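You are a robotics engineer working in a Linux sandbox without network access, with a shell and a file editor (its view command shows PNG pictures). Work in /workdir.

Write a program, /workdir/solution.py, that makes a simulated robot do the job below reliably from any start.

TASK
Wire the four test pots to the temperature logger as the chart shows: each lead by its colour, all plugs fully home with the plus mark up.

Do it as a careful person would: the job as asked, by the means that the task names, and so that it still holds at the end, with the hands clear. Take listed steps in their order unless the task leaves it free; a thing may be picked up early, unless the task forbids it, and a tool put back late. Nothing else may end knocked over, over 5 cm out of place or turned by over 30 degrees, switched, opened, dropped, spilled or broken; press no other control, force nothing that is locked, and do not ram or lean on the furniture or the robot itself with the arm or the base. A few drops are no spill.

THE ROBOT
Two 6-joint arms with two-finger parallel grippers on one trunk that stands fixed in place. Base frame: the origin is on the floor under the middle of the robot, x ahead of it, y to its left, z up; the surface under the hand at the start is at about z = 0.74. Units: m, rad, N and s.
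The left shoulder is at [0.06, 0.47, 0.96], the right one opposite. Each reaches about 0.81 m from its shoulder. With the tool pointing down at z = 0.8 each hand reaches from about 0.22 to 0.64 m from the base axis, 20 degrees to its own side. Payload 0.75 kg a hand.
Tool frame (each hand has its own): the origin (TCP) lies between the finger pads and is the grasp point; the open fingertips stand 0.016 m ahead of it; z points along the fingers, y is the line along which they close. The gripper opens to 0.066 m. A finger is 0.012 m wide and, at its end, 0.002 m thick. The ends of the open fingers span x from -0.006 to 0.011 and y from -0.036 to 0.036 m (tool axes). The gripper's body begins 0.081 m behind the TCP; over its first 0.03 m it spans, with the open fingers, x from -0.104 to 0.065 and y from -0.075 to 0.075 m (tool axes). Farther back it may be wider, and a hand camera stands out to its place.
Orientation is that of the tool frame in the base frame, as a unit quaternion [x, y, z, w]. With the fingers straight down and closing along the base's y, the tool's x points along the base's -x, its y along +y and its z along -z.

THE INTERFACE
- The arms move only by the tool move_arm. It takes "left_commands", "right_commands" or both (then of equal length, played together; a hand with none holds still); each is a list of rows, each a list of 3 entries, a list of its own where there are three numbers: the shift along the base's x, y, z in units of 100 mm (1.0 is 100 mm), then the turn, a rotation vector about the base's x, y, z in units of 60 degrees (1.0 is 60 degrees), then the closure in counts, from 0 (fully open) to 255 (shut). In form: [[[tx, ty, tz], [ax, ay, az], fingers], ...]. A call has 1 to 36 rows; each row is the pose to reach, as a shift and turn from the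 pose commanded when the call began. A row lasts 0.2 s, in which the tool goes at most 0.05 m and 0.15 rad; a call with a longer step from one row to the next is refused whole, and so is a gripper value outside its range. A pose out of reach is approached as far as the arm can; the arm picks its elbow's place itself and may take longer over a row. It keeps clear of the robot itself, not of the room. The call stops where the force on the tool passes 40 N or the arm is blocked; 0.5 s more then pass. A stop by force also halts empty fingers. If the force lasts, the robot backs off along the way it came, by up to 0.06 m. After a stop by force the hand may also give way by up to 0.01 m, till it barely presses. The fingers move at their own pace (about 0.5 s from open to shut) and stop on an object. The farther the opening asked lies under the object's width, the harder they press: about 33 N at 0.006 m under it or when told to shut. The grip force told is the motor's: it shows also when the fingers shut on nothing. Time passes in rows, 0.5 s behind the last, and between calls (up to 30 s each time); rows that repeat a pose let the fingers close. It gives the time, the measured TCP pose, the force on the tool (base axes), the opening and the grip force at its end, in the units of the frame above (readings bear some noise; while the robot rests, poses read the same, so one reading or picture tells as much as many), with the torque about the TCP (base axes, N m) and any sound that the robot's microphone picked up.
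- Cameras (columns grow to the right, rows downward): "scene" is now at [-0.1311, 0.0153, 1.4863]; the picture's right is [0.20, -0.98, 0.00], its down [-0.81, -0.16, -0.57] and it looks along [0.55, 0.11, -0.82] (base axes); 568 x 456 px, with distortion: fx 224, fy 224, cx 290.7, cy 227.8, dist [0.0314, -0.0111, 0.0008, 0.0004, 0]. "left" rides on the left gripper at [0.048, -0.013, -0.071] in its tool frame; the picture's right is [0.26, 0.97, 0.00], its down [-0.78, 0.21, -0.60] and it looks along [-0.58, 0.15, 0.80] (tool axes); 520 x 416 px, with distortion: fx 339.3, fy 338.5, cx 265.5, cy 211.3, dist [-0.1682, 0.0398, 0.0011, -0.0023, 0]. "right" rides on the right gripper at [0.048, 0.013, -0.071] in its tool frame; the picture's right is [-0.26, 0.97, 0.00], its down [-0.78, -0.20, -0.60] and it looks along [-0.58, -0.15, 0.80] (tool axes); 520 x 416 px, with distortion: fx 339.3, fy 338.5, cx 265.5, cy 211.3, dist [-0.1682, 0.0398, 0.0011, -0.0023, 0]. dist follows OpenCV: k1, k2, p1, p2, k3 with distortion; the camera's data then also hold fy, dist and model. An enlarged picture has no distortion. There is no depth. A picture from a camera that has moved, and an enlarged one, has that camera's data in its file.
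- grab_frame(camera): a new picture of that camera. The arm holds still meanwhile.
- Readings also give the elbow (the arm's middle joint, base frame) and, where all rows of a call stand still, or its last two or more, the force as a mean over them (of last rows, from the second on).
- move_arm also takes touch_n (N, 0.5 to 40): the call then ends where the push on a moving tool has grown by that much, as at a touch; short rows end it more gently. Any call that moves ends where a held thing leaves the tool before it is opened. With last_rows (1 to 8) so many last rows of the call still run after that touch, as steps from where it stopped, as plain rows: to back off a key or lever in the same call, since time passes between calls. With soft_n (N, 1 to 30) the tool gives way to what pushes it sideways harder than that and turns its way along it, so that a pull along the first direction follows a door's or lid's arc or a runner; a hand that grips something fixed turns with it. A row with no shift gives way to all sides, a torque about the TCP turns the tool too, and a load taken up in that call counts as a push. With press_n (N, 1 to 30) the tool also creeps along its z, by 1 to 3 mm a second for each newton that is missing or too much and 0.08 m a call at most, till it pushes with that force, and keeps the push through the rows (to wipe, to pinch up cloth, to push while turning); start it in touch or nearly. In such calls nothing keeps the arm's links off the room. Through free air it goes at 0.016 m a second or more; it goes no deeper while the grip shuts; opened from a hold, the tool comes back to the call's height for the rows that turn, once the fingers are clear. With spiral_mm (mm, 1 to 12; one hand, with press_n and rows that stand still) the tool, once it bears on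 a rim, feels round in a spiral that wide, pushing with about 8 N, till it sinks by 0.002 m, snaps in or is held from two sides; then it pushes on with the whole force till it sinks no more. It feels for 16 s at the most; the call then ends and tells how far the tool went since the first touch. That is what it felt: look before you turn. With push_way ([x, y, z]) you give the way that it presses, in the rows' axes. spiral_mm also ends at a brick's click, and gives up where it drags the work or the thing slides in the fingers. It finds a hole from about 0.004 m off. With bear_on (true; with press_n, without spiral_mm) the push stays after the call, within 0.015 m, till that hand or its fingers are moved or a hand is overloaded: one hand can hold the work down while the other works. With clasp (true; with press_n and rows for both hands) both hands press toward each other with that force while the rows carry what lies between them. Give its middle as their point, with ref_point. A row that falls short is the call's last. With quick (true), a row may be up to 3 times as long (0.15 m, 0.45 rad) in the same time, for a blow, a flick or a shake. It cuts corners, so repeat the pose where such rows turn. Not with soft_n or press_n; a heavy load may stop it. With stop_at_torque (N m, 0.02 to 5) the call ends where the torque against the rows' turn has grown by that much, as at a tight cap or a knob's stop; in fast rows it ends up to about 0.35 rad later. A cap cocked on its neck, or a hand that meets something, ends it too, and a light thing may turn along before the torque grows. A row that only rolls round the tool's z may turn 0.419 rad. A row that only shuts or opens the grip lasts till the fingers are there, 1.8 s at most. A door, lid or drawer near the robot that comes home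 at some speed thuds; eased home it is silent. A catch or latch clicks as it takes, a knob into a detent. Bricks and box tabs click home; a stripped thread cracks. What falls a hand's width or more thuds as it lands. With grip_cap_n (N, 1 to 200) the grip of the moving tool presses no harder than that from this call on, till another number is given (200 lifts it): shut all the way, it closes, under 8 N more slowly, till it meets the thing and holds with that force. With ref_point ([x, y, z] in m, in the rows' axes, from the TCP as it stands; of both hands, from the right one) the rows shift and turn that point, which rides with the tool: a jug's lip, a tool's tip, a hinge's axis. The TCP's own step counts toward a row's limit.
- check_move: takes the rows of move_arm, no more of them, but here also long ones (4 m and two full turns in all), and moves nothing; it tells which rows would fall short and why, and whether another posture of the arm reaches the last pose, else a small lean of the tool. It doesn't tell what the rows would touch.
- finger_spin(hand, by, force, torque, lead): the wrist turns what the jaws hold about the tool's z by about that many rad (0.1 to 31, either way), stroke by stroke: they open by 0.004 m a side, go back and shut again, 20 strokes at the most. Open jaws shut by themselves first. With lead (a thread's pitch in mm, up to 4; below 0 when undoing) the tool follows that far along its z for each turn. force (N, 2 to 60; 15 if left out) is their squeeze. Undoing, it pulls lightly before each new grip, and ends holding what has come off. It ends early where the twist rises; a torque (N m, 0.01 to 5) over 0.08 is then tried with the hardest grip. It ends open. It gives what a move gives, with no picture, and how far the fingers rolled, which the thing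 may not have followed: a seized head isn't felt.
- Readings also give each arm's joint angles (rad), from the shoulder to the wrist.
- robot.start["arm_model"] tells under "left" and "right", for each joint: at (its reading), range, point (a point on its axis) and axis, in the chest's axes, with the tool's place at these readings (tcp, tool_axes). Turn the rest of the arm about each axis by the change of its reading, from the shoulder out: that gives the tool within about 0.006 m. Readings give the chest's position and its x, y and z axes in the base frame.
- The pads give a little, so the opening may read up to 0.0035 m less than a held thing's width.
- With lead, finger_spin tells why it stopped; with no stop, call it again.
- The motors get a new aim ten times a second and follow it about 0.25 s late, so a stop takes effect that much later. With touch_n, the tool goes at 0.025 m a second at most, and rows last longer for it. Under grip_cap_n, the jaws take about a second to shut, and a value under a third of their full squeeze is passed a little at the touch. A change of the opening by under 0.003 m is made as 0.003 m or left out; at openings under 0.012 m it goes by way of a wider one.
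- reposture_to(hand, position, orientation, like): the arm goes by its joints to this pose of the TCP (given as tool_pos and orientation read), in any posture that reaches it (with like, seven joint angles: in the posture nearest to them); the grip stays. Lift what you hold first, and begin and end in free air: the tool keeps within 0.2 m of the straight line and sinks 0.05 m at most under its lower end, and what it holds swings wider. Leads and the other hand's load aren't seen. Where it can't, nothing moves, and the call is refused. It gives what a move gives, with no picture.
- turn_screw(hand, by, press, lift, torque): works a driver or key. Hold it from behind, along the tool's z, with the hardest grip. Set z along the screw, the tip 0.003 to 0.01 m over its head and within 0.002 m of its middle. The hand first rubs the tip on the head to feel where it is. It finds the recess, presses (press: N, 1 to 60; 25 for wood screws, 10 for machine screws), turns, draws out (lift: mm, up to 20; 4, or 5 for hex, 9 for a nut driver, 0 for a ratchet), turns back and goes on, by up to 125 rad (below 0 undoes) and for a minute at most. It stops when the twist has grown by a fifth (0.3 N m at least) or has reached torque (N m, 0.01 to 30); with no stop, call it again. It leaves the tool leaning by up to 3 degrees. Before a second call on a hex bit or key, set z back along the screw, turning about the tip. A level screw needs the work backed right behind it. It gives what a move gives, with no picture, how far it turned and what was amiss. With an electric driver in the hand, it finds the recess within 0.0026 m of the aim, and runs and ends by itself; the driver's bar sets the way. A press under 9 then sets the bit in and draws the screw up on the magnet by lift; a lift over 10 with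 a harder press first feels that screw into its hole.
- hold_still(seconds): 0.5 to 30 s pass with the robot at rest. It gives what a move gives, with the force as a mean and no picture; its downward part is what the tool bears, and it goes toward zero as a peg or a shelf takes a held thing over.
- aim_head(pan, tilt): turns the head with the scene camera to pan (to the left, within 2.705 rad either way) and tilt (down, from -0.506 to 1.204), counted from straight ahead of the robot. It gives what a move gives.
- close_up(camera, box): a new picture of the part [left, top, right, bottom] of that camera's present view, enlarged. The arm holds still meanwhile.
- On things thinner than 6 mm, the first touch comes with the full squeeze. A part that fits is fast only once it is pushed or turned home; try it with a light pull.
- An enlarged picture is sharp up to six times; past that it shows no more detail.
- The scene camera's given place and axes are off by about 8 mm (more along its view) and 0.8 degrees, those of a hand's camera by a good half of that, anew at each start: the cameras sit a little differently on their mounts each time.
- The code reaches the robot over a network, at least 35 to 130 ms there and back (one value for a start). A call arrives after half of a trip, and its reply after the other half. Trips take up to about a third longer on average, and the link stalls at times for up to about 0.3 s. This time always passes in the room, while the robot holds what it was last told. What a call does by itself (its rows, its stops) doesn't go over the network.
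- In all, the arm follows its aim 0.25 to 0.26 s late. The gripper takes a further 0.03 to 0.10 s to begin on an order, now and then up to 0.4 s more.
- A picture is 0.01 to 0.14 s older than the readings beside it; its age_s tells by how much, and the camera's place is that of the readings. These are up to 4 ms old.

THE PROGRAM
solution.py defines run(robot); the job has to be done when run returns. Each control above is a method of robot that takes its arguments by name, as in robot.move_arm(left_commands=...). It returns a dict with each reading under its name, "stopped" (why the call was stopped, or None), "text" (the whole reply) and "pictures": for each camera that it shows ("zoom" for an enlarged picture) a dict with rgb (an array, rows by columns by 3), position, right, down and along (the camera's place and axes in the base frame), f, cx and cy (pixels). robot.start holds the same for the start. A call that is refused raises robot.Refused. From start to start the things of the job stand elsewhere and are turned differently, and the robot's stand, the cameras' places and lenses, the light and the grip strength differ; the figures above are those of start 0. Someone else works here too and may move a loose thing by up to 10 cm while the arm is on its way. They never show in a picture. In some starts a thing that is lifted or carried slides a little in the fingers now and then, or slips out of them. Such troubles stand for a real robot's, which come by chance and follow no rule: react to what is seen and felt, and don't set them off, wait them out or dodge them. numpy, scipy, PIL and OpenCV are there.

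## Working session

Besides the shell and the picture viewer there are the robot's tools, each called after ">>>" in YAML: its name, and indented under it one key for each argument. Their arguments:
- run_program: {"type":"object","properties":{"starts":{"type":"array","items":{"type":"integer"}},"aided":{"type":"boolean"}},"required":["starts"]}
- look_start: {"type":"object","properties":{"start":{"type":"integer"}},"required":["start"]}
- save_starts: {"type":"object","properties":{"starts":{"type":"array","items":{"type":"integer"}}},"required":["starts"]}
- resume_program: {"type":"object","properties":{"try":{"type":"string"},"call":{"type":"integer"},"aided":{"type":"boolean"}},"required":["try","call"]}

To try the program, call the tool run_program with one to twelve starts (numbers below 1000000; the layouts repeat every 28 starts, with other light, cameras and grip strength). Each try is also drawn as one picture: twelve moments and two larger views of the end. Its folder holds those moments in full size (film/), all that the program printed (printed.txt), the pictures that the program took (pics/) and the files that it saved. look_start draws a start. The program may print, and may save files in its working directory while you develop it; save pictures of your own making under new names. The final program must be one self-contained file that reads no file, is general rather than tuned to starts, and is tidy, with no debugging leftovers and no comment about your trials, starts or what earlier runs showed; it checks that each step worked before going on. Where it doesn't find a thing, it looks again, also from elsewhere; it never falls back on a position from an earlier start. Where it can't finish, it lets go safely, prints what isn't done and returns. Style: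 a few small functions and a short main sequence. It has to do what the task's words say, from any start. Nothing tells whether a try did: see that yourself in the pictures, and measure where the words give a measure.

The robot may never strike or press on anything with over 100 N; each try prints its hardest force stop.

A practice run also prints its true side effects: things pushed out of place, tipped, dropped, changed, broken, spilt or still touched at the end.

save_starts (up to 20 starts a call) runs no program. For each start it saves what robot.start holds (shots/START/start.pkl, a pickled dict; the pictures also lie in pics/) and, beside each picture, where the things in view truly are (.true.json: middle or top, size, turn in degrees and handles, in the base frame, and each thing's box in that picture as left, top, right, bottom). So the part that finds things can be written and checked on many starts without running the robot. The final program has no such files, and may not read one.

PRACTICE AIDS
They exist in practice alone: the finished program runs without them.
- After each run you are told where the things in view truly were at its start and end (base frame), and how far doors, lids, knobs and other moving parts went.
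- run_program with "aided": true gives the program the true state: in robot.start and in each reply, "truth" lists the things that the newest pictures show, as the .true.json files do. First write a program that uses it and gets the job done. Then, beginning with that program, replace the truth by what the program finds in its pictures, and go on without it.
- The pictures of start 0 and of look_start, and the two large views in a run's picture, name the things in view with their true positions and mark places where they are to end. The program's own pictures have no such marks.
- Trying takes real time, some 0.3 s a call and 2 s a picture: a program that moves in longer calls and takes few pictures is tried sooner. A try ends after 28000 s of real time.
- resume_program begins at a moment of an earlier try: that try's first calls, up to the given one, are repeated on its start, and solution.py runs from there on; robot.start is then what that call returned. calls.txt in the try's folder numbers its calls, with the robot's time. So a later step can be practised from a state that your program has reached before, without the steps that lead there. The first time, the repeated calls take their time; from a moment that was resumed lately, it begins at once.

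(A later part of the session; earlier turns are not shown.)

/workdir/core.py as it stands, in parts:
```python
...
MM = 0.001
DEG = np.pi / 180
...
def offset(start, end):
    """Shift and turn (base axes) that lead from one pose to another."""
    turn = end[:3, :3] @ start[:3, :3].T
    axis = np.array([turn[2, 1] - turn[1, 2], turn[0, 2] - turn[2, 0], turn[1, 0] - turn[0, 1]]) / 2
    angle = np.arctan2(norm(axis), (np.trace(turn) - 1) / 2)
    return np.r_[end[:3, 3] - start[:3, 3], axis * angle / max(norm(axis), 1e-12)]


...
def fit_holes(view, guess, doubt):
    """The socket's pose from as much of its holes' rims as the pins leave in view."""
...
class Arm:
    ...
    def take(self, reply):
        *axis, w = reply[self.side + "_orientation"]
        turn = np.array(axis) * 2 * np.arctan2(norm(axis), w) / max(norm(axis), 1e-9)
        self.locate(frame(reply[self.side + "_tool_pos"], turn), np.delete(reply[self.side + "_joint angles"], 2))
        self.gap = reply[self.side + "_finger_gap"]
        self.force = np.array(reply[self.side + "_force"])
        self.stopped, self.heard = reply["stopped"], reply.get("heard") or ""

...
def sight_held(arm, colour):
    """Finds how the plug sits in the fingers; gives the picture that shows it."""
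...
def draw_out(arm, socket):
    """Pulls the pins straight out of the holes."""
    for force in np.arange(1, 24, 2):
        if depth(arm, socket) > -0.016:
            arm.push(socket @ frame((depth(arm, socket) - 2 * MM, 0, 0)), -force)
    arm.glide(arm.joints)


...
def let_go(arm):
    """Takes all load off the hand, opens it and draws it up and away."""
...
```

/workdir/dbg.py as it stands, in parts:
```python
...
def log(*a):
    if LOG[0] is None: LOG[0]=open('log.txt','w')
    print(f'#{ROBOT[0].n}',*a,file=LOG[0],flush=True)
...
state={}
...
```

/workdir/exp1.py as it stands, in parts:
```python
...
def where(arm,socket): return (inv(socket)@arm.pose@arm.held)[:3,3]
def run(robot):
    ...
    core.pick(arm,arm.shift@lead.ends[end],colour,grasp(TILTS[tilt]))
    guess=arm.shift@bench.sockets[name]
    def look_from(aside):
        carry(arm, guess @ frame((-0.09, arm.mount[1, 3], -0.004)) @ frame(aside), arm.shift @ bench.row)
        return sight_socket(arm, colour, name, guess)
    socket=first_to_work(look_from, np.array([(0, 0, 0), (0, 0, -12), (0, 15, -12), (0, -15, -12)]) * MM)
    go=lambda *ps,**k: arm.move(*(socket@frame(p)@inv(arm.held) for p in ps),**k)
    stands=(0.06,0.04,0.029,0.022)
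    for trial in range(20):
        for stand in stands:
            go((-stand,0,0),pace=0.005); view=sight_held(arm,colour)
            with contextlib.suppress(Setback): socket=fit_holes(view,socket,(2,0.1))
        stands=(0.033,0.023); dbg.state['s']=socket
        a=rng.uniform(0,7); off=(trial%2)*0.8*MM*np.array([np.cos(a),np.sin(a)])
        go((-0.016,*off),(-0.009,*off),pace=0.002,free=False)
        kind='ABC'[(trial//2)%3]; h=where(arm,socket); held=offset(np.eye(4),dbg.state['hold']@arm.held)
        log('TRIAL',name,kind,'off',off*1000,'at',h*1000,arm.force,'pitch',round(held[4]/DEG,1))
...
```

```bash
cd /workdir && cat > a22.py <<'E'
import re,glob,sys,numpy as np
np.set_printoptions(precision=1,suppress=True,linewidth=200)
for d in sorted(glob.glob(f'runs/{sys.argv[1]}_*')):
    L=open(d+'/log.txt').read().splitlines()
    print(d,[l for l in L if 'CASE' in l])
    out=[]
    for l in L:
        nums=lambda s:[float(x) for x in re.findall(r'-?\d+\.?\d*',s)]
        if 'TRIAL' in l:
            kind=l.split()[4]; v=nums(l.split('off')[1])
            out.append(f'{kind} off({v[0]:4.1f},{v[1]:4.1f}) at({v[2]:5.1f},{v[3]:4.1f},{v[4]:4.1f}) F{v[5]:.0f} p{v[8]}')
        if 'NUDGE' in l:
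            v=nums(l.split('NUDGE')[1]); out[-1]+=f' > ({v[1]:.1f},{v[2]:.1f},{v[3]:.1f})'
    print('\n'.join(out))
E
python3 a22.py 022
```

```text
runs/022_start106 ['#20 CASE CH 4 right']
A off( 0.0,-0.0) at(-11.0, 0.5,-0.1) F-12 p-0.9
A off(-0.5,-0.7) at(-11.9, 0.8,-0.3) F-12 p-0.9 > (-12.0,0.6,-0.7) > (-12.0,0.5,-0.5) > (-12.5,0.3,0.3) > (-12.0,0.4,-1.1) > (-12.2,0.2,-1.0)
B off( 0.0,-0.0) at(-10.9, 0.6, 0.1) F-12 p-2.4
B off(-0.5,-0.7) at(-12.2, 1.0, 0.4) F-12 p-2.4 > (-9.7,0.9,0.4)
C off( 0.0, 0.0) at(-11.8, 0.8, 0.2) F-11 p-2.5 > (-13.6,1.6,-1.4) > (-13.7,1.9,-0.6) > (-14.4,1.6,-2.7) > (-13.4,1.4,1.1) > (-12.7,1.4,0.1)
C off( 0.8,-0.2) at(-11.7, 0.9, 0.1) F-12 p-2.5 > (-14.2,0.8,-3.7) > (-14.5,-1.0,-3.8) > (-14.3,-0.4,-4.9) > (-14.3,0.9,-3.8) > (-14.4,-1.2,-5.1)
A off(-0.0, 0.0) at(-11.7, 0.9, 0.0) F-12 p-2.6 > (-11.6,0.5,-0.3) > (-12.5,0.4,-0.2) > (-12.5,0.2,-0.3) > (-12.7,0.5,0.0) > (-12.8,0.4,0.2)
A off(-0.5,-0.6) at(-12.1, 0.7,-0.1) F-12 p-2.6 > (-11.6,0.4,-0.0) > (-11.6,0.5,-0.1) > (-11.6,0.5,-0.2) > (-11.3,0.7,0.0) > (-11.2,0.7,0.0)
B off( 0.0, 0.0) at(-14.0, 6.7, 6.4) F-16 p-2.7 > (-14.2,6.4,3.6) > (-14.3,5.5,2.2) > (-14.1,4.2,1.1) > (-14.1,4.3,1.1) > (-14.2,4.0,0.6)
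B off( 0.5, 0.6) at(-12.6, 2.7,-0.6) F-19 p-2.7 > (-12.9,2.4,-0.8) > (-12.8,2.3,-0.8) > (-12.3,1.7,-0.5) > (-11.5,1.0,0.0) > (-11.5,1.0,0.0)
C off(-0.0,-0.0) at(-13.8, 3.5, 2.5) F-17 p-2.8 > (-11.4,0.6,-0.1) > (-11.6,0.9,-1.0) > (-11.0,0.7,-1.1)
C off( 0.4, 0.7) at(-11.4, 0.4, 0.3) F-14 p-4.6 > (-13.9,1.1,-1.8) > (-13.3,0.8,-1.1) > (-14.3,1.4,-2.6) > (-14.2,-0.6,-4.4) > (-14.3,-0.1,-4.5)
A off( 0.0,-0.0) at(-10.7, 0.7, 0.1) F-14 p-4.6
A off(-0.8,-0.2) at(-12.5, 0.2,-0.0) F-9 p-4.6 > (-12.4,0.1,-0.1) > (-12.4,0.1,-0.1) > (-12.2,0.2,-0.2) > (-12.7,0.1,0.1) > (-12.1,0.7,0.0)
B off( 0.0, 0.0) at(-13.1, 1.4,-0.5) F-20 p-4.9 > (-13.4,1.2,-0.8) > (-13.3,1.3,-0.6) > (-12.2,0.7,0.2) > (-10.0,0.9,0.2)
B off( 0.8,-0.1) at(-13.7, 1.1,-1.0) F-16 p-5.0 > (-13.8,1.0,-1.1) > (-13.6,1.1,-0.8) > (-13.6,1.0,-0.7) > (-13.4,1.2,-0.9) > (-13.4,1.0,-0.9)
C off( 0.0, 0.0) at(-12.3, 0.9, 0.2) F-13 p-5.7 > (-12.5,1.1,0.1) > (-14.9,-0.3,-3.4) > (-15.0,-0.6,-3.3) > (-14.6,0.7,-2.0) > (-14.6,1.0,-2.4)
C off(-0.4,-0.7) at(-11.6, 1.1, 0.1) F-13 p-5.7 > (-10.6,0.9,0.1)
A off(-0.0,-0.0) at(-14.6, 3.8, 2.1) F-18 p-5.8 > (-14.9,2.0,-1.6) > (-14.8,1.8,-1.3) > (-14.5,1.9,-1.0) > (-13.4,0.9,-0.5) > (-13.7,-0.8,0.2)
A off(-0.8,-0.1) at(-10.9, 0.8, 0.3) F-13 p-5.7
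runs/022_start134 ['#20 CASE pot 3 right']
A off( 0.0,-0.0) at(-13.2, 0.9, 0.0) F-18 p-1.3 > (-13.3,0.9,-0.2) > (-12.6,0.5,0.5) > (-12.2,0.5,0.6) > (-11.0,0.6,0.4)
A off( 0.0, 0.8) at(-10.8, 0.3,-0.2) F-12 p-1.5
B off( 0.0, 0.0) at(-11.2, 0.7, 0.0) F-12 p-1.5
B off(-0.7, 0.4) at(-10.9, 0.5, 0.2) F-13 p-1.5
C off(-0.0, 0.0) at(-14.4, 3.6, 1.7) F-19 p-1.5 > (-14.4,2.9,1.3) > (-12.6,0.2,0.4) > (-11.2,0.4,0.2)
C off(-0.1, 0.8) at(-11.5, 0.6, 0.3) F-11 p-1.5 > (-10.2,0.5,0.2)
A off( 0.0, 0.0) at(-11.3, 0.6, 0.2) F-12 p-1.6 > (-10.0,0.7,0.2)
A off(-0.7,-0.5) at(-12.7, 0.3,-0.3) F-17 p-1.6 > (-12.3,0.1,-0.2) > (-12.1,0.3,0.3) > (-11.8,0.3,-0.1) > (-11.0,-0.2,0.1)
B off( 0.0,-0.0) at(-13.4, 0.9, 0.0) F-15 p-1.8 > (-13.4,0.8,0.0) > (-11.1,0.9,0.4)
B off(-0.7,-0.5) at(-11.2, 0.3, 0.4) F-13 p-1.9
C off( 0.0,-0.0) at(-11.3, 0.5, 0.4) F-11 p-1.9
C off( 0.1,-0.8) at(-13.4, 1.2,-0.9) F-20 p-1.9 > (-13.5,1.2,-0.9) > (-14.4,1.3,-2.2) > (-14.6,1.9,-3.3) > (-14.2,0.6,-3.8) > (-14.0,0.9,-3.4)
A off(-0.0,-0.0) at(-10.5, 0.4, 0.0) F-14 p-5.1
A off( 0.2, 0.8) at( -9.9, 0.2, 0.2) F-15 p-5.1
B off(-0.0, 0.0) at(-11.0, 0.4, 0.2) F-13 p-5.1
B off( 0.7, 0.3) at(-10.8, 0.4, 0.2) F-14 p-5.1
C off( 0.0,-0.0) at(-10.7, 0.7, 0.2) F-15 p-5.2
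C off(-0.8,-0.1) at(-10.8, 0.7, 0.0) F-13 p-5.2
A off( 0.0,-0.0) at(-10.8, 0.4,-0.1) F-12 p-5.3
A off( 0.8,-0.3) at(-11.0, 0.5,-0.1) F-13 p-5.3
runs/022_start162 ['#20 CASE pot 1 left']
A off( 0.0, 0.0) at(-12.8,-1.2,-1.8) F-22 p-2.1 > (-12.2,-1.0,-1.2) > (-12.1,-1.0,-1.0) > (-12.1,-0.9,-0.9) > (-12.2,-0.9,-0.9) > (-12.2,-1.0,-0.9)
A off(-0.8,-0.2) at(-14.2,-1.0,-1.6) F-21 p-5.8 > (-11.6,-0.5,-0.0) > (-9.9,-0.4,-0.5)
B off( 0.0, 0.0) at(-15.2,-0.9,-4.6) F-20 p-7.2 > (-15.3,-0.7,-4.5) > (-15.3,-0.4,-4.1) > (-15.1,-0.2,-4.2) > (-15.5,1.2,-4.0) > (-15.2,-0.2,-3.3)
B off( 0.3, 0.7) at(-13.8,-0.1,-1.2) F-18 p-7.5 > (-13.6,-0.3,-1.0) > (-13.1,-0.2,-0.5) > (-12.2,-0.3,0.1) > (-10.1,-0.2,-0.5)
C off( 0.0,-0.0) at(-11.1,-0.8, 0.6) F-14 p-9.2
C off( 0.3,-0.8) at(-13.6,-0.0,-0.7) F-23 p-9.3 > (-11.4,-0.4,-0.2) > (-10.4,-0.4,-0.2)
A off(-0.0, 0.0) at(-13.7, 0.1,-0.1) F-21 p-10.5 > (-12.3,-0.6,0.9) > (-11.0,-0.2,0.4)
A off( 0.8,-0.1) at(-14.9, 0.2,-0.9) F-22 p-10.7 > (-14.4,-0.7,0.1) > (-14.1,-0.5,0.2) > (-13.8,-0.4,0.2) > (-13.7,-0.3,0.1) > (-13.7,-0.3,0.1)
B off( 0.0,-0.0) at(-14.0, 0.2,-1.1) F-21 p-11.0 > (-14.1,0.1,-1.4) > (-11.8,-0.6,0.2) > (-10.5,-0.4,-0.6)
B off( 0.4,-0.7) at(-14.7, 0.6,-1.0) F-22 p-12.5 > (-11.5,-0.4,0.9) > (-7.5,0.1,0.4)
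C off( 0.0,-0.0) at(-10.8,-0.4, 0.5) F-14 p-12.4
C off( 0.7, 0.3) at(-14.0, 0.0,-0.2) F-21 p-12.4 > (-14.4,0.2,-0.4) > (-12.3,-0.3,0.5) > (-10.8,-0.4,0.6)
A off(-0.0,-0.0) at(-10.5,-0.5, 0.5) F-17 p-12.6
A off( 0.6,-0.5) at(-10.8,-0.5, 0.3) F-16 p-12.8
B off(-0.0,-0.0) at(-11.1,-0.3, 0.9) F-14 p-12.8
B off( 0.8, 0.2) at(-14.5,-0.2,-0.4) F-22 p-12.9 > (-12.2,-1.0,1.2) > (-8.3,-0.6,0.8)
C off( 0.0,-0.0) at(-13.8,-0.5,-0.5) F-22 p-12.8 > (-13.8,-0.7,-0.4) > (-13.7,-0.6,-0.5) > (-13.7,-0.6,-0.5) > (-13.9,-0.6,-0.7) > (-13.9,-0.6,-0.6)
C off( 0.6, 0.5) at(-11.2,-0.1, 0.6) F-15 p-13.3
A off(-0.0, 0.0) at(-12.0,-0.4, 0.1) F-12 p-13.1 > (-8.2,-0.3,0.1)
A off(-0.7, 0.4) at(-11.9,-0.8, 0.4) F-26 p-14.0 > (-11.7,-0.6,0.2) > (-11.6,-0.5,0.2) > (-11.5,-0.6,0.2) > (-11.5,-0.5,0.1) > (-11.6,-0.4,0.2)
runs/022_start190 ['#20 CASE CH 2 left']
A off(-0.0, 0.0) at(-13.3,-1.0,-0.7) F-19 p0.3 > (-12.9,-0.9,-0.2) > (-13.0,-0.8,-0.2) > (-13.0,-0.8,-0.1) > (-12.0,-0.5,0.7) > (-11.5,-0.4,0.0)
A off( 0.2, 0.8) at(-11.0,-0.5, 0.6) F-11 p-0.5
B off(-0.0,-0.0) at(-14.2,-5.3, 3.1) F-17 p-0.5 > (-14.1,-3.5,-1.2) > (-14.1,-3.4,0.0) > (-14.1,-3.6,0.4) > (-14.1,-3.5,0.8) > (-14.3,-4.4,1.4)
B off( 0.5,-0.6) at(-13.0,-1.2,-1.6) F-14 p-0.5 > (-13.0,-1.1,-1.5) > (-12.8,-1.2,-1.2) > (-12.4,-1.1,-0.5) > (-12.2,-1.0,-0.1) > (-11.1,-0.6,0.5)
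C off( 0.0,-0.0) at(-13.8,-4.0, 2.7) F-16 p-0.6 > (-12.1,-0.5,1.4) > (-10.3,-0.4,0.9)
C off( 0.8, 0.1) at(-13.5,-4.4, 5.4) F-16 p-0.6 > (-13.6,-4.1,4.1) > (-13.4,-2.4,2.8) > (-13.3,-2.4,0.9) > (-13.7,-5.6,3.2) > (-13.7,-5.2,4.4)
A off( 0.0,-0.0) at(-11.3,-0.4, 0.4) F-12 p-0.5 > (-11.2,-0.4,0.3)
A off(-0.2, 0.8) at(-14.4,-4.5, 3.4) F-15 p-0.6 > (-14.3,-4.4,1.5) > (-12.2,0.1,1.1) > (-11.1,-0.4,0.9)
B off( 0.0, 0.0) at(-11.0,-0.6, 0.4) F-12 p-0.6
B off(-0.7,-0.4) at(-14.5,-4.3, 1.6) F-15 p-0.7 > (-12.3,-0.0,-0.3) > (-11.9,-0.6,0.0) > (-11.4,-0.4,0.3) > (-11.0,-0.4,0.3)
C off( 0.0,-0.0) at(-14.0,-1.9,-0.3) F-19 p-0.7 > (-13.6,-1.3,0.1) > (-13.5,-1.3,-0.0) > (-13.8,-1.0,-0.8) > (-13.6,-1.1,-0.5) > (-12.6,-0.6,0.2)
C off(-0.3, 0.7) at(-14.2,-4.8, 3.6) F-16 p-0.8 > (-14.6,-3.9,3.2) > (-14.7,-4.2,3.4) > (-14.5,-3.7,3.2) > (-11.5,-0.5,0.9) > (-10.3,-0.4,0.8)
A off(-0.0,-0.0) at( -9.6,-0.6, 0.9) F-13 p-0.8
A off( 0.6,-0.5) at(-14.7,-3.7, 5.0) F-16 p-0.8 > (-14.7,-4.2,3.8) > (-14.7,-3.9,3.4) > (-14.7,-3.6,3.0) > (-14.6,-2.6,2.6) > (-14.5,-2.3,2.5)
B off( 0.0, 0.0) at(-14.3, 3.0, 0.0) F-10 p-0.9 > (-12.7,1.0,1.0) > (-12.7,0.6,0.3) > (-11.6,0.4,1.1) > (-11.5,0.3,1.1) > (-11.1,0.2,0.9)
B off( 0.2, 0.8) at(-13.3,-1.5,-0.5) F-19 p-1.0 > (-13.1,-1.5,-0.6) > (-13.0,-1.3,-0.4) > (-11.0,-0.9,-0.2)
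C off(-0.0, 0.0) at(-14.2,-4.4, 3.7) F-17 p-0.9 > (-12.0,-0.5,0.8) > (-10.3,-0.5,0.6)
C off( 0.3,-0.7) at(-10.5,-0.5, 0.1) F-12 p-1.0
A off(-0.0,-0.0) at(-14.3,-5.6, 6.5) F-17 p-0.9 > (-14.5,-4.4,4.8) > (-14.4,-4.4,4.6) > (-14.3,-3.4,2.3) > (-13.4,-0.4,2.4) > (-13.2,-0.9,2.0)
A off( 0.7,-0.3) at(-13.7, 0.6,-3.1) F-16 p-1.0 > (-10.9,-0.4,0.7)
runs/022_start218 ['#20 CASE pot 4 right']
A off( 0.0, 0.0) at(-10.3, 0.2,-0.0) F-10 p-0.6
A off( 0.6, 0.5) at(-10.3,-0.8,-0.8) F-9 p-0.6
B off( 0.0,-0.0) at(-10.3,-0.1, 0.0) F-12 p-0.6
B off( 0.7, 0.4) at(-10.5, 0.1,-0.0) F-6 p-0.7
C off( 0.0,-0.0) at(-12.4,-0.1,-1.1) F-19 p-0.7 > (-10.3,0.1,-0.2)
C off( 0.5,-0.7) at(-13.3, 1.4,-1.2) F-19 p-0.7 > (-11.2,-0.1,0.1)
A off( 0.0,-0.0) at(-11.9, 0.4,-0.5) F-16 p-0.9 > (-11.3,-0.1,-0.3) > (-11.3,0.0,-0.2) > (-11.3,0.1,-0.1) > (-11.4,-0.0,-0.2) > (-11.2,0.1,-0.1)
A off( 0.7, 0.5) at(-13.0, 0.9,-0.1) F-18 p-0.7 > (-12.8,0.7,-0.3) > (-12.3,0.1,0.2) > (-11.1,0.2,0.2)
B off( 0.0, 0.0) at(-11.7, 0.2,-0.6) F-9 p-0.8 > (-11.0,-0.1,-0.3)
B off(-0.8, 0.2) at(-10.1, 0.3,-0.2) F-10 p-0.8
C off( 0.0, 0.0) at(-12.1, 0.3,-1.5) F-21 p-0.8 > (-12.0,0.4,-1.2) > (-9.6,0.1,-0.4)
C off(-0.6, 0.6) at( -9.9,-0.1,-0.1) F-12 p-0.9
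A off(-0.0, 0.0) at(-10.3, 0.2,-0.2) F-12 p-0.9
A off( 0.8, 0.2) at(-14.2, 2.3,-1.0) F-21 p-1.0 > (-13.4,0.7,-1.1) > (-12.8,0.8,-0.0) > (-11.5,0.4,-0.1) > (-10.8,0.6,-0.2)
B off( 0.0,-0.0) at(-12.6, 0.2,-1.5) F-17 p-1.2 > (-12.1,0.1,-1.3) > (-10.3,-0.0,-0.4)
B off(-0.7, 0.3) at( -9.4, 0.3,-0.1) F-14 p-1.3
C off(-0.0, 0.0) at(-10.8, 0.2, 0.2) F-13 p-1.3
C off(-0.7,-0.5) at(-10.3, 0.1, 0.1) F-14 p-1.4
A off( 0.0, 0.0) at(-11.4,-0.1,-0.1) F-10 p-1.4 > (-11.1,0.1,-0.1)
A off( 0.0, 0.8) at(-10.4,-0.3,-0.3) F-9 p-1.4
runs/022_start22 ['#20 CASE CH 1 left']
A off( 0.0,-0.0) at(-11.7,-0.6,-0.2) F-12 p0.5 > (-11.1,-0.5,-0.0)
A off( 0.7,-0.4) at(-11.6,-0.3,-0.5) F-12 p0.5 > (-10.8,0.1,-0.6)
B off( 0.0,-0.0) at(-11.1,-0.4,-0.4) F-14 p0.4
B off(-0.8, 0.1) at(-14.4,-6.1,-3.0) F-17 p0.4 > (-14.5,-6.4,-3.2) > (-14.6,-7.0,-3.1) > (-14.5,-7.6,-3.5) > (-14.4,-5.8,-3.3) > (-14.4,-5.4,-3.1)
C off(-0.0,-0.0) at(-14.5,-3.0, 2.4) F-15 p0.4 > (-13.2,-0.4,0.4) > (-12.6,-0.1,-0.1) > (-12.3,-0.2,-0.4) > (-11.7,-0.2,-0.5) > (-11.0,0.0,-0.5)
C off(-0.8, 0.1) at(-12.1,-1.0,-1.1) F-20 p0.4 > (-12.2,-1.0,-1.1) > (-12.2,-0.9,-1.2) > (-12.1,-1.0,-1.2) > (-12.1,-0.9,-1.2) > (-12.0,-0.8,-1.2)
A off(-0.0,-0.0) at(-12.2,-0.6,-0.5) F-16 p0.0 > (-11.0,-0.4,-0.5)
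A off(-0.8,-0.1) at(-14.2,-6.4,-2.1) F-17 p-0.0 > (-14.5,-6.3,-2.9) > (-14.3,-5.3,-2.7) > (-14.3,-4.9,-2.5) > (-14.4,-2.3,-2.6) > (-14.2,-2.2,-2.1)
B off( 0.0, 0.0) at(-10.8,-0.2,-0.5) F-10 p-0.0
B off( 0.8, 0.2) at(-11.2,-0.5,-0.2) F-12 p-0.1
C off( 0.0,-0.0) at(-14.4,-4.9,-2.7) F-15 p-0.1 > (-14.5,-3.3,-2.7) > (-14.5,-3.1,-3.2) > (-14.5,-3.4,-3.0) > (-14.3,-1.3,-2.5) > (-14.6,-2.7,-2.8)
C off(-0.6, 0.5) at(-11.1,-0.4,-0.3) F-13 p-0.1
A off( 0.0, 0.0) at(-12.1,-0.6,-0.1) F-15 p-0.1 > (-11.1,-0.5,-0.0)
A off( 0.5, 0.6) at(-12.2,-0.2, 0.1) F-12 p-0.2 > (-11.5,-0.3,-0.7) > (-11.9,-0.3,-0.5) > (-12.0,-0.4,-0.5) > (-11.6,-0.3,-0.5) > (-11.8,-0.3,-0.4)
B off( 0.0,-0.0) at(-10.5,-0.2,-0.1) F-15 p-0.9
B off(-0.1, 0.8) at(-11.4,-0.3,-0.4) F-12 p-0.9 > (-10.2,-0.3,-0.4)
C off(-0.0, 0.0) at(-11.0,-0.2,-0.4) F-14 p-0.9
C off( 0.5,-0.6) at(-10.5,-0.2,-0.5) F-13 p-1.0
A off( 0.0, 0.0) at(-10.8,-0.3,-0.2) F-13 p-1.0
A off( 0.5, 0.6) at(-10.9,-0.3,-0.5) F-12 p-1.0
runs/022_start50 ['#20 CASE CH 3 left']
A off(-0.0,-0.0) at(-12.3,-0.7,-0.9) F-18 p-1.2 > (-12.3,-0.6,-1.0) > (-12.3,-0.6,-0.9) > (-11.7,-0.1,-0.3) > (-11.8,-0.1,-0.2) > (-11.7,-0.3,-0.2)
A off( 0.5,-0.6) at(-14.7,-3.1, 2.2) F-17 p-1.1 > (-12.3,-0.3,-0.9) > (-12.9,-0.6,0.0) > (-12.0,-0.6,-0.5) > (-12.1,-0.4,-0.4) > (-12.8,0.2,0.0)
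B off( 0.0,-0.0) at(-10.7, 0.3,-0.8) F-12 p-1.2
B off(-0.2, 0.8) at(-14.3,-6.0, 6.2) F-18 p-1.2 > (-14.6,-6.4,3.5) > (-14.6,-4.5,0.8) > (-14.5,-3.3,0.2) > (-14.5,-3.6,1.9) > (-14.6,-3.6,0.4)
C off( 0.0, 0.0) at(-11.4, 0.1,-1.3) F-14 p-1.2 > (-10.3,0.1,-1.4)
C off(-0.5,-0.6) at(-13.8,-1.2,-1.4) F-19 p-1.3 > (-14.3,-0.8,-2.3) > (-14.5,-1.4,-2.8) > (-14.6,-0.9,-3.5) > (-14.7,0.4,-6.0) > (-13.3,-0.6,-1.0)
A off(-0.0, 0.0) at(-11.6,-0.1,-0.8) F-14 p-1.3 > (-11.5,-0.1,-0.7) > (-11.5,-0.1,-0.7) > (-11.4,-0.1,-0.7) > (-11.4,-0.1,-0.6) > (-11.4,-0.1,-0.6)
A off(-0.8, 0.3) at(-14.4,-6.2, 6.0) F-16 p-1.3 > (-12.6,-0.7,-0.7) > (-12.4,-0.3,-0.0) > (-12.3,-0.2,-0.0) > (-12.2,-0.2,-0.1) > (-12.1,-0.3,-0.1)
B off( 0.0, 0.0) at(-12.2,-0.2,-0.2) F-15 p-1.3 > (-10.6,-0.0,-0.3)
B off( 0.8, 0.0) at(-15.2,-4.6, 4.6) F-17 p-1.3 > (-15.1,-5.4,2.8) > (-15.0,-4.4,1.1) > (-15.0,-4.2,0.7) > (-12.7,0.2,-0.6) > (-11.9,-0.1,-0.5)
C off(-0.0,-0.0) at(-10.8,-0.4,-0.7) F-17 p-1.3
C off( 0.1, 0.8) at(-14.9,-3.6, 3.4) F-17 p-1.3 > (-14.7,-2.2,0.7) > (-13.2,0.1,-0.2) > (-13.4,-0.7,-0.3) > (-13.7,-0.2,0.4) > (-12.3,-0.3,-0.6)
A off( 0.0, 0.0) at(-12.9,-0.6,-1.4) F-18 p-1.3 > (-13.0,-0.4,-1.1) > (-12.6,-0.5,-1.0) > (-12.7,-0.4,-0.9) > (-12.7,-0.4,-0.8) > (-12.7,-0.4,-0.8)
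A off(-0.4, 0.7) at(-14.5,-5.7, 4.4) F-17 p-1.4 > (-14.6,-5.0,1.6) > (-14.5,-2.7,0.7) > (-14.5,-2.3,0.6) > (-12.8,0.7,-0.7) > (-13.3,-0.3,-0.0)
B off(-0.0, 0.0) at(-10.9,-0.1,-1.0) F-13 p-1.4
B off( 0.7,-0.3) at(-14.8,-3.9, 3.5) F-17 p-1.4 > (-14.7,-3.7,4.2) > (-14.7,-4.7,4.3) > (-14.9,-4.9,3.0) > (-14.9,-4.5,2.8) > (-14.9,-4.6,2.9)
C off( 0.0,-0.0) at(-11.5, 0.0,-0.4) F-11 p-1.4 > (-10.5,-0.1,-0.7)
C off( 0.8,-0.3) at(-14.6,-4.6, 5.7) F-16 p-1.4 > (-14.4,-3.9,5.4) > (-14.4,-4.0,5.2) > (-14.4,-3.6,5.7) > (-14.4,-3.4,4.4) > (-14.4,-3.7,4.7)
A off( 0.0,-0.0) at(-14.2, 1.3, 1.8) F-12 p-1.5 > (-14.3,-0.2,2.1) > (-14.3,4.1,-3.0) > (-14.3,4.0,-1.3) > (-14.4,2.0,0.3) > (-14.2,1.9,0.4)
A off( 0.3, 0.8) at(-11.7, 0.2,-0.8) F-12 p-1.5 > (-11.6,0.1,-0.8) > (-11.4,0.1,-0.8) > (-11.4,0.1,-0.9) > (-11.4,0.1,-0.9) > (-11.4,0.1,-0.8)
runs/022_start78 ['#20 CASE pot 2 left']
A off( 0.0,-0.0) at(-10.9,-0.1, 0.7) F-15 p-0.7
A off(-0.8,-0.2) at(-15.1,-2.4,-3.0) F-25 p-0.8 > (-15.3,-2.4,-3.0) > (-15.3,-2.3,-3.0) > (-15.2,-2.3,-2.9) > (-13.4,-0.5,-1.9) > (-13.4,-0.7,-1.1)
B off( 0.0, 0.0) at(-14.1,-0.5,-0.6) F-22 p-5.0 > (-13.8,-0.3,-0.3) > (-12.7,-0.4,0.5) > (-8.9,-0.1,0.2)
B off( 0.8, 0.1) at(-14.2,-0.4,-0.1) F-22 p-5.9 > (-14.2,-0.4,-0.2) > (-14.2,-0.2,-0.5) > (-14.0,-0.3,-0.2) > (-12.0,-0.1,0.6) > (-7.9,-0.2,0.5)
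C off( 0.0, 0.0) at(-14.5,-1.1,-0.2) F-23 p-6.7 > (-14.4,-0.8,-0.0) > (-14.5,-0.9,-0.1) > (-14.1,-0.7,0.3) > (-14.5,-0.9,-0.3) > (-14.7,-1.0,-0.4)
C off(-0.1,-0.8) at(-14.1,-1.1,-2.3) F-25 p-6.9 > (-11.6,-0.0,-1.6) > (-11.1,-0.2,-1.4)
A off(-0.0,-0.0) at(-14.4,-0.4,-0.4) F-21 p-10.6 > (-14.3,-0.2,-0.3) > (-14.1,-0.1,-0.0) > (-13.9,-0.1,0.1) > (-13.0,0.1,0.6) > (-11.7,-0.0,0.5)
A off(-0.3, 0.7) at(-11.4, 0.1, 0.9) F-16 p-10.5 > (-11.0,0.3,0.6)
B off(-0.0, 0.0) at(-14.6,-0.3,-0.8) F-21 p-11.0 > (-14.5,-0.3,-0.9) > (-14.1,-0.1,-0.3) > (-12.6,0.2,0.7) > (-9.0,0.4,0.5)
B off( 0.6,-0.5) at(-13.9,-0.0,-0.2) F-22 p-11.1 > (-12.2,-0.0,1.0) > (-7.7,0.3,0.5)
C off( 0.0, 0.0) at(-14.3,-0.9,-0.0) F-21 p-11.2 > (-14.2,-0.6,-0.1) > (-14.2,-0.5,-0.2) > (-14.3,-0.5,-0.4) > (-14.2,-0.2,-0.2) > (-13.8,-0.0,-0.0)
C off( 0.7,-0.3) at(-14.4,-0.2,-0.4) F-23 p-11.3 > (-14.4,-0.4,-0.2) > (-12.4,0.1,0.9) > (-10.6,0.1,1.0)
A off( 0.0, 0.0) at(-14.1,-0.4,-0.4) F-24 p-11.8 > (-13.8,0.1,-0.4) > (-13.6,0.1,-0.1) > (-12.7,0.3,0.7) > (-11.3,0.3,0.2) > (-10.1,0.2,0.3)
A off( 0.4,-0.7) at(-14.5,-0.2,-0.6) F-21 p-11.7 > (-14.5,-0.2,-0.6) > (-14.5,-0.1,-0.5) > (-14.3,0.1,-0.2) > (-12.9,0.0,0.6) > (-10.9,0.3,0.5)
B off( 0.0,-0.0) at(-14.7,-0.7,-0.5) F-23 p-11.8 > (-14.8,-0.6,-0.4) > (-14.3,-0.2,-0.0) > (-12.1,-0.2,0.6) > (-7.8,0.1,0.5)
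B off( 0.6,-0.6) at(-13.9,-0.1,-0.3) F-23 p-12.1 > (-13.9,-0.1,-0.3) > (-13.9,0.1,-0.3) > (-12.3,0.4,0.5) > (-8.1,0.3,0.2)
C off(-0.0,-0.0) at(-14.0,-0.2, 0.0) F-21 p-12.4 > (-13.9,0.0,0.2) > (-13.9,-0.0,0.1) > (-13.8,-0.0,-0.2) > (-13.9,-0.1,-0.2) > (-13.9,-0.1,-0.3)
C off(-0.6, 0.6) at(-14.0,-0.7, 0.4) F-20 p-13.1 > (-12.7,0.1,0.6) > (-11.1,0.2,0.6)
A off( 0.0,-0.0) at(-13.9,-0.0, 0.3) F-22 p-13.3 > (-13.6,0.0,-1.1) > (-13.2,0.0,-0.8) > (-13.2,0.0,-0.6) > (-13.2,-0.0,-0.5) > (-13.1,0.0,-0.5)
```

```bash
cd /workdir && python3 - <<'E'
s=open('exp1.py').read()
i=s.index("    for trial in range(20):")
s=s[:i]+'''    for trial in range(12):
      try:
        for stand in stands:
            go((-stand,0,0),pace=0.005); view=sight_held(arm,colour)
            with contextlib.suppress(Setback): socket=fit_holes(view,socket,(2,0.1))
        stands=(0.04,0.029,0.022); dbg.state['s']=socket
        a=rng.uniform(0,7); off=(trial%3)*1.0*MM*np.array([np.cos(a),np.sin(a)])
        go((-0.016,*off),pace=0.002)
        h=where(arm,socket); held=offset(np.eye(4),dbg.state['hold']@arm.held)
        log('TRIAL',name,'D','off',off*1000,'at',h*1000,arm.force,'pitch',round(held[4]/DEG,1))
        go((-0.0125,*off),pace=0.002,free=False)
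        h=where(arm,socket); log('NUDGE',0,h*1000,arm.force)
        t0=robot.last['time_s']
        r=robot.move_arm(**{arm.side+'_commands':[[[0,0,0],[0,0,0],255]]*4},press_n=[6,8][trial%2],spiral_mm=[2,4][trial//2%2],push_way=list(socket[:3,0]))
        arm.take(r); h=where(arm,socket); log('NUDGE',1,h*1000,arm.force); log('TEXT',[6,8][trial%2],[2,4][trial//2%2],round(r['time_s']-t0,1),r['stopped'],'|',r.get('heard'),'|',r['text'][:400].replace('\\n',' '))
        arm.aim=arm.joints
        draw_out(arm,socket)
        if where(arm,socket)[0]>-0.015: log('STILL IN'); break
      except Setback as e: log('SETBACK',e)
    let_go(arm)
'''
open('exp2.py','w').write(s)
E
cp exp2.py solution.py; rm -rf claims
```

```text
(no output)
```

>>> run_program:
  starts: [22,50,78,106,134,162]

```text
start 22: the program ran to its end; ended at 321 s after 208 calls; force stops 5, the hardest at 40 N; side effects: none; picture: runs/023_start22/film.png
truly, at the start (base frame, m): yellow lead middle [0.313, 0.22, 0.742]; yellow plug middle [0.424, 0.208, 0.746], turned -115.0 degrees; yellow plug middle [0.395, 0.144, 0.746], turned -115.0 degrees; green lead middle [0.34, -0.273, 0.742]; green plug middle [0.427, -0.204, 0.746], turned -70.0 degrees; green plug middle [0.451, -0.27, 0.746], turned -70.0 degrees; orange lead middle [0.328, 0.428, 0.742]; orange plug middle [0.439, 0.437, 0.746], turned -104.0 degrees; orange plug middle [0.422, 0.369, 0.746], turned -104.0 degrees; purple lead middle [0.341, -0.056, 0.742]; purple plug middle [0.453, -0.063, 0.746], turned -112.0 degrees; purple plug middle [0.427, -0.128, 0.746], turned -112.0 degrees
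truly, at the end (base frame, m): yellow lead middle [0.339, 0.221, 0.742]; yellow plug middle [0.484, 0.216, 0.746], turned -101.0 degrees; yellow plug middle [0.395, 0.144, 0.746], turned -115.0 degrees; green lead middle [0.34, -0.273, 0.742]; green plug middle [0.427, -0.204, 0.746], turned -70.0 degrees; green plug middle [0.451, -0.27, 0.746], turned -70.0 degrees; orange lead middle [0.328, 0.428, 0.742]; orange plug middle [0.439, 0.437, 0.746], turned -104.0 degrees; orange plug middle [0.422, 0.369, 0.746], turned -104.0 degrees; purple lead middle [0.341, -0.056, 0.742]; purple plug middle [0.453, -0.063, 0.746], turned -112.0 degrees; purple plug middle [0.427, -0.128, 0.746], turned -112.0 degrees

start 50: the program crashed; ended at 273 s after 168 calls; force stops 6, the hardest at 47 N; side effects: yellow lead b is still touched; picture: runs/023_start50/film.png
truly, at the start (base frame, m): yellow lead middle [0.313, 0.22, 0.742]; yellow plug middle [0.424, 0.208, 0.746], turned -115.0 degrees; yellow plug middle [0.395, 0.144, 0.746], turned -115.0 degrees; green lead middle [0.34, -0.273, 0.742]; green plug middle [0.427, -0.204, 0.746], turned -70.0 degrees; green plug middle [0.451, -0.27, 0.746], turned -70.0 degrees; orange lead middle [0.328, 0.428, 0.742]; orange plug middle [0.439, 0.437, 0.746], turned -104.0 degrees; orange plug middle [0.422, 0.369, 0.746], turned -104.0 degrees; purple lead middle [0.341, -0.056, 0.742]; purple plug middle [0.453, -0.063, 0.746], turned -112.0 degrees; purple plug middle [0.427, -0.128, 0.746], turned -112.0 degrees
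truly, at the end (base frame, m): yellow lead middle [0.322, 0.105, 0.745]; yellow plug middle [0.425, 0.201, 0.746], turned -46.0 degrees; yellow plug middle [0.424, 0.085, 0.756], turned -93.0 degrees; green lead middle [0.34, -0.273, 0.742]; green plug middle [0.427, -0.204, 0.746], turned -70.0 degrees; green plug middle [0.451, -0.27, 0.746], turned -70.0 degrees; orange lead middle [0.328, 0.428, 0.742]; orange plug middle [0.439, 0.437, 0.746], turned -104.0 degrees; orange plug middle [0.422, 0.369, 0.746], turned -104.0 degrees; purple lead middle [0.341, -0.056, 0.742]; purple plug middle [0.453, -0.063, 0.746], turned -112.0 degrees; purple plug middle [0.427, -0.128, 0.746], turned -112.0 degrees; wiring chart middle [0.812, 0.014, 0.903], turned -93.0 degrees
Traceback (most recent call last):
  File "solution.py", line 37, in run
    go((-stand,0,0),pace=0.005); view=sight_held(arm,colour)
    ~~^^^^^^^^^^^^^^^^^^^^^^^^^
  File "solution.py", line 32, in <lambda>
    go=lambda *ps,**k: arm.move(*(socket@frame(p)@inv(arm.held) for p in ps),**k)
                       ~~~~~~~~^^^^^^^^^^^^^^^^^^^^^^^^^^^^^^^^^^^^^^^^^^^^^^^^^^
  File "/workdir/core.py", line 502, in move
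    self.send(aims[1:])
    ~~~~~~~~~^^^^^^^^^^
  File "/workdir/dbg.py", line 24, in g
    try: r=f(*a,**k)
           ~^^^^^^^^
  File "/workdir/core.py", line 484, in send
    self.take(self.robot.move_arm(**{self.side + "_commands": rows}))
              ~~~~~~~~~~~~~~~~~~~^^^^^^^^^^^^^^^^^^^^^^^^^^^^^^^^^^^
  File "/workdir/rec.py", line 11, in call
    r=getattr(s._r,name)(**kw); s.n+=1; s.last=r
Refused: row 27 steps farther than a row can; nothing moved

start 78: the program ran to its end; ended at 313 s after 206 calls; force stops 5, the hardest at 40 N; side effects: none; picture: runs/023_start78/film.png
truly, at the start (base frame, m): yellow lead middle [0.313, 0.22, 0.742]; yellow plug middle [0.424, 0.208, 0.746], turned -115.0 degrees; yellow plug middle [0.395, 0.144, 0.746], turned -115.0 degrees; green lead middle [0.34, -0.273, 0.742]; green plug middle [0.427, -0.204, 0.746], turned -70.0 degrees; green plug middle [0.451, -0.27, 0.746], turned -70.0 degrees; orange lead middle [0.327, 0.428, 0.742]; orange plug middle [0.439, 0.437, 0.746], turned -104.0 degrees; orange plug middle [0.422, 0.369, 0.746], turned -104.0 degrees; purple lead middle [0.341, -0.056, 0.742]; purple plug middle [0.453, -0.063, 0.746], turned -112.0 degrees; purple plug middle [0.427, -0.128, 0.746], turned -112.0 degrees
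truly, at the end (base frame, m): yellow lead middle [0.313, 0.22, 0.742]; yellow plug middle [0.424, 0.208, 0.746], turned -115.0 degrees; yellow plug middle [0.395, 0.144, 0.746], turned -115.0 degrees; green lead middle [0.34, -0.273, 0.742]; green plug middle [0.427, -0.204, 0.746], turned -70.0 degrees; green plug middle [0.451, -0.27, 0.746], turned -70.0 degrees; orange lead middle [0.327, 0.428, 0.742]; orange plug middle [0.439, 0.437, 0.746], turned -104.0 degrees; orange plug middle [0.422, 0.369, 0.746], turned -104.0 degrees; purple lead middle [0.356, -0.06, 0.742]; purple plug middle [0.497, -0.049, 0.746], turned -93.0 degrees; purple plug middle [0.427, -0.128, 0.746], turned -111.0 degrees

start 106: the program ran to its end; ended at 201 s after 133 calls; force stops 0; side effects: none; picture: runs/023_start106/film.png
truly, at the start (base frame, m): yellow lead middle [0.313, 0.22, 0.742]; yellow plug middle [0.424, 0.208, 0.746], turned -115.0 degrees; yellow plug middle [0.395, 0.144, 0.746], turned -115.0 degrees; green lead middle [0.34, -0.273, 0.742]; green plug middle [0.427, -0.204, 0.746], turned -70.0 degrees; green plug middle [0.451, -0.27, 0.746], turned -70.0 degrees; orange lead middle [0.327, 0.428, 0.742]; orange plug middle [0.439, 0.437, 0.746], turned -104.0 degrees; orange plug middle [0.422, 0.369, 0.746], turned -104.0 degrees; purple lead middle [0.341, -0.056, 0.742]; purple plug middle [0.453, -0.063, 0.746], turned -112.0 degrees; purple plug middle [0.427, -0.128, 0.746], turned -112.0 degrees
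truly, at the end (base frame, m): yellow lead middle [0.346, 0.155, 0.742]; yellow plug middle [0.425, 0.206, 0.746], turned -93.0 degrees; yellow plug middle [0.487, 0.099, 0.746], turned -104.0 degrees; green lead middle [0.34, -0.273, 0.742]; green plug middle [0.427, -0.204, 0.746], turned -70.0 degrees; green plug middle [0.451, -0.27, 0.746], turned -70.0 degrees; orange lead middle [0.327, 0.428, 0.742]; orange plug middle [0.439, 0.437, 0.746], turned -104.0 degrees; orange plug middle [0.422, 0.369, 0.746], turned -104.0 degrees; purple lead middle [0.341, -0.056, 0.742]; purple plug middle [0.453, -0.063, 0.746], turned -112.0 degrees; purple plug middle [0.427, -0.128, 0.746], turned -112.0 degrees

start 134: the program ran to its end; ended at 100 s after 57 calls; force stops 0; side effects: none; picture: runs/023_start134/film.png
truly, at the start (base frame, m): yellow lead middle [0.313, 0.22, 0.742]; yellow plug middle [0.424, 0.208, 0.746], turned -115.0 degrees; yellow plug middle [0.395, 0.144, 0.746], turned -115.0 degrees; green lead middle [0.34, -0.273, 0.742]; green plug middle [0.427, -0.204, 0.746], turned -70.0 degrees; green plug middle [0.451, -0.27, 0.746], turned -70.0 degrees; orange lead middle [0.328, 0.428, 0.742]; orange plug middle [0.439, 0.437, 0.746], turned -104.0 degrees; orange plug middle [0.422, 0.369, 0.746], turned -104.0 degrees; purple lead middle [0.341, -0.056, 0.742]; purple plug middle [0.453, -0.063, 0.746], turned -112.0 degrees; purple plug middle [0.427, -0.128, 0.746], turned -112.0 degrees
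truly, at the end (base frame, m): yellow lead middle [0.341, 0.278, 0.747]; yellow plug middle [0.494, 0.341, 0.747], turned -75.0 degrees; yellow plug middle [0.396, 0.145, 0.746], turned -132.0 degrees; green lead middle [0.34, -0.273, 0.742]; green plug middle [0.427, -0.204, 0.746], turned -70.0 degrees; green plug middle [0.451, -0.27, 0.746], turned -70.0 degrees; orange lead middle [0.328, 0.428, 0.742]; orange plug middle [0.439, 0.437, 0.746], turned -104.0 degrees; orange plug middle [0.422, 0.369, 0.746], turned -104.0 degrees; purple lead middle [0.341, -0.056, 0.742]; purple plug middle [0.453, -0.063, 0.746], turned -112.0 degrees; purple plug middle [0.427, -0.128, 0.746], turned -112.0 degrees

start 162: the program ran to its end; ended at 283 s after 190 calls; force stops 9, the hardest at 40 N; side effects: none; picture: runs/023_start162/film.png
truly, at the start (base frame, m): yellow lead middle [0.313, 0.22, 0.742]; yellow plug middle [0.424, 0.208, 0.746], turned -115.0 degrees; yellow plug middle [0.395, 0.144, 0.746], turned -115.0 degrees; green lead middle [0.34, -0.273, 0.742]; green plug middle [0.427, -0.204, 0.746], turned -70.0 degrees; green plug middle [0.451, -0.27, 0.746], turned -70.0 degrees; orange lead middle [0.328, 0.428, 0.742]; orange plug middle [0.439, 0.437, 0.746], turned -104.0 degrees; orange plug middle [0.422, 0.369, 0.746], turned -104.0 degrees; purple lead middle [0.341, -0.056, 0.742]; purple plug middle [0.453, -0.063, 0.746], turned -112.0 degrees; purple plug middle [0.427, -0.128, 0.746], turned -112.0 degrees
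truly, at the end (base frame, m): yellow lead middle [0.313, 0.22, 0.742]; yellow plug middle [0.424, 0.208, 0.746], turned -115.0 degrees; yellow plug middle [0.395, 0.144, 0.746], turned -115.0 degrees; green lead middle [0.34, -0.273, 0.742]; green plug middle [0.427, -0.204, 0.746], turned -70.0 degrees; green plug middle [0.451, -0.27, 0.746], turned -70.0 degrees; orange lead middle [0.328, 0.428, 0.742]; orange plug middle [0.439, 0.437, 0.746], turned -104.0 degrees; orange plug middle [0.422, 0.369, 0.746], turned -104.0 degrees; purple lead middle [0.356, -0.004, 0.742]; purple plug middle [0.496, 0.05, 0.746], turned -82.0 degrees; purple plug middle [0.427, -0.127, 0.746], turned -126.0 degrees
```

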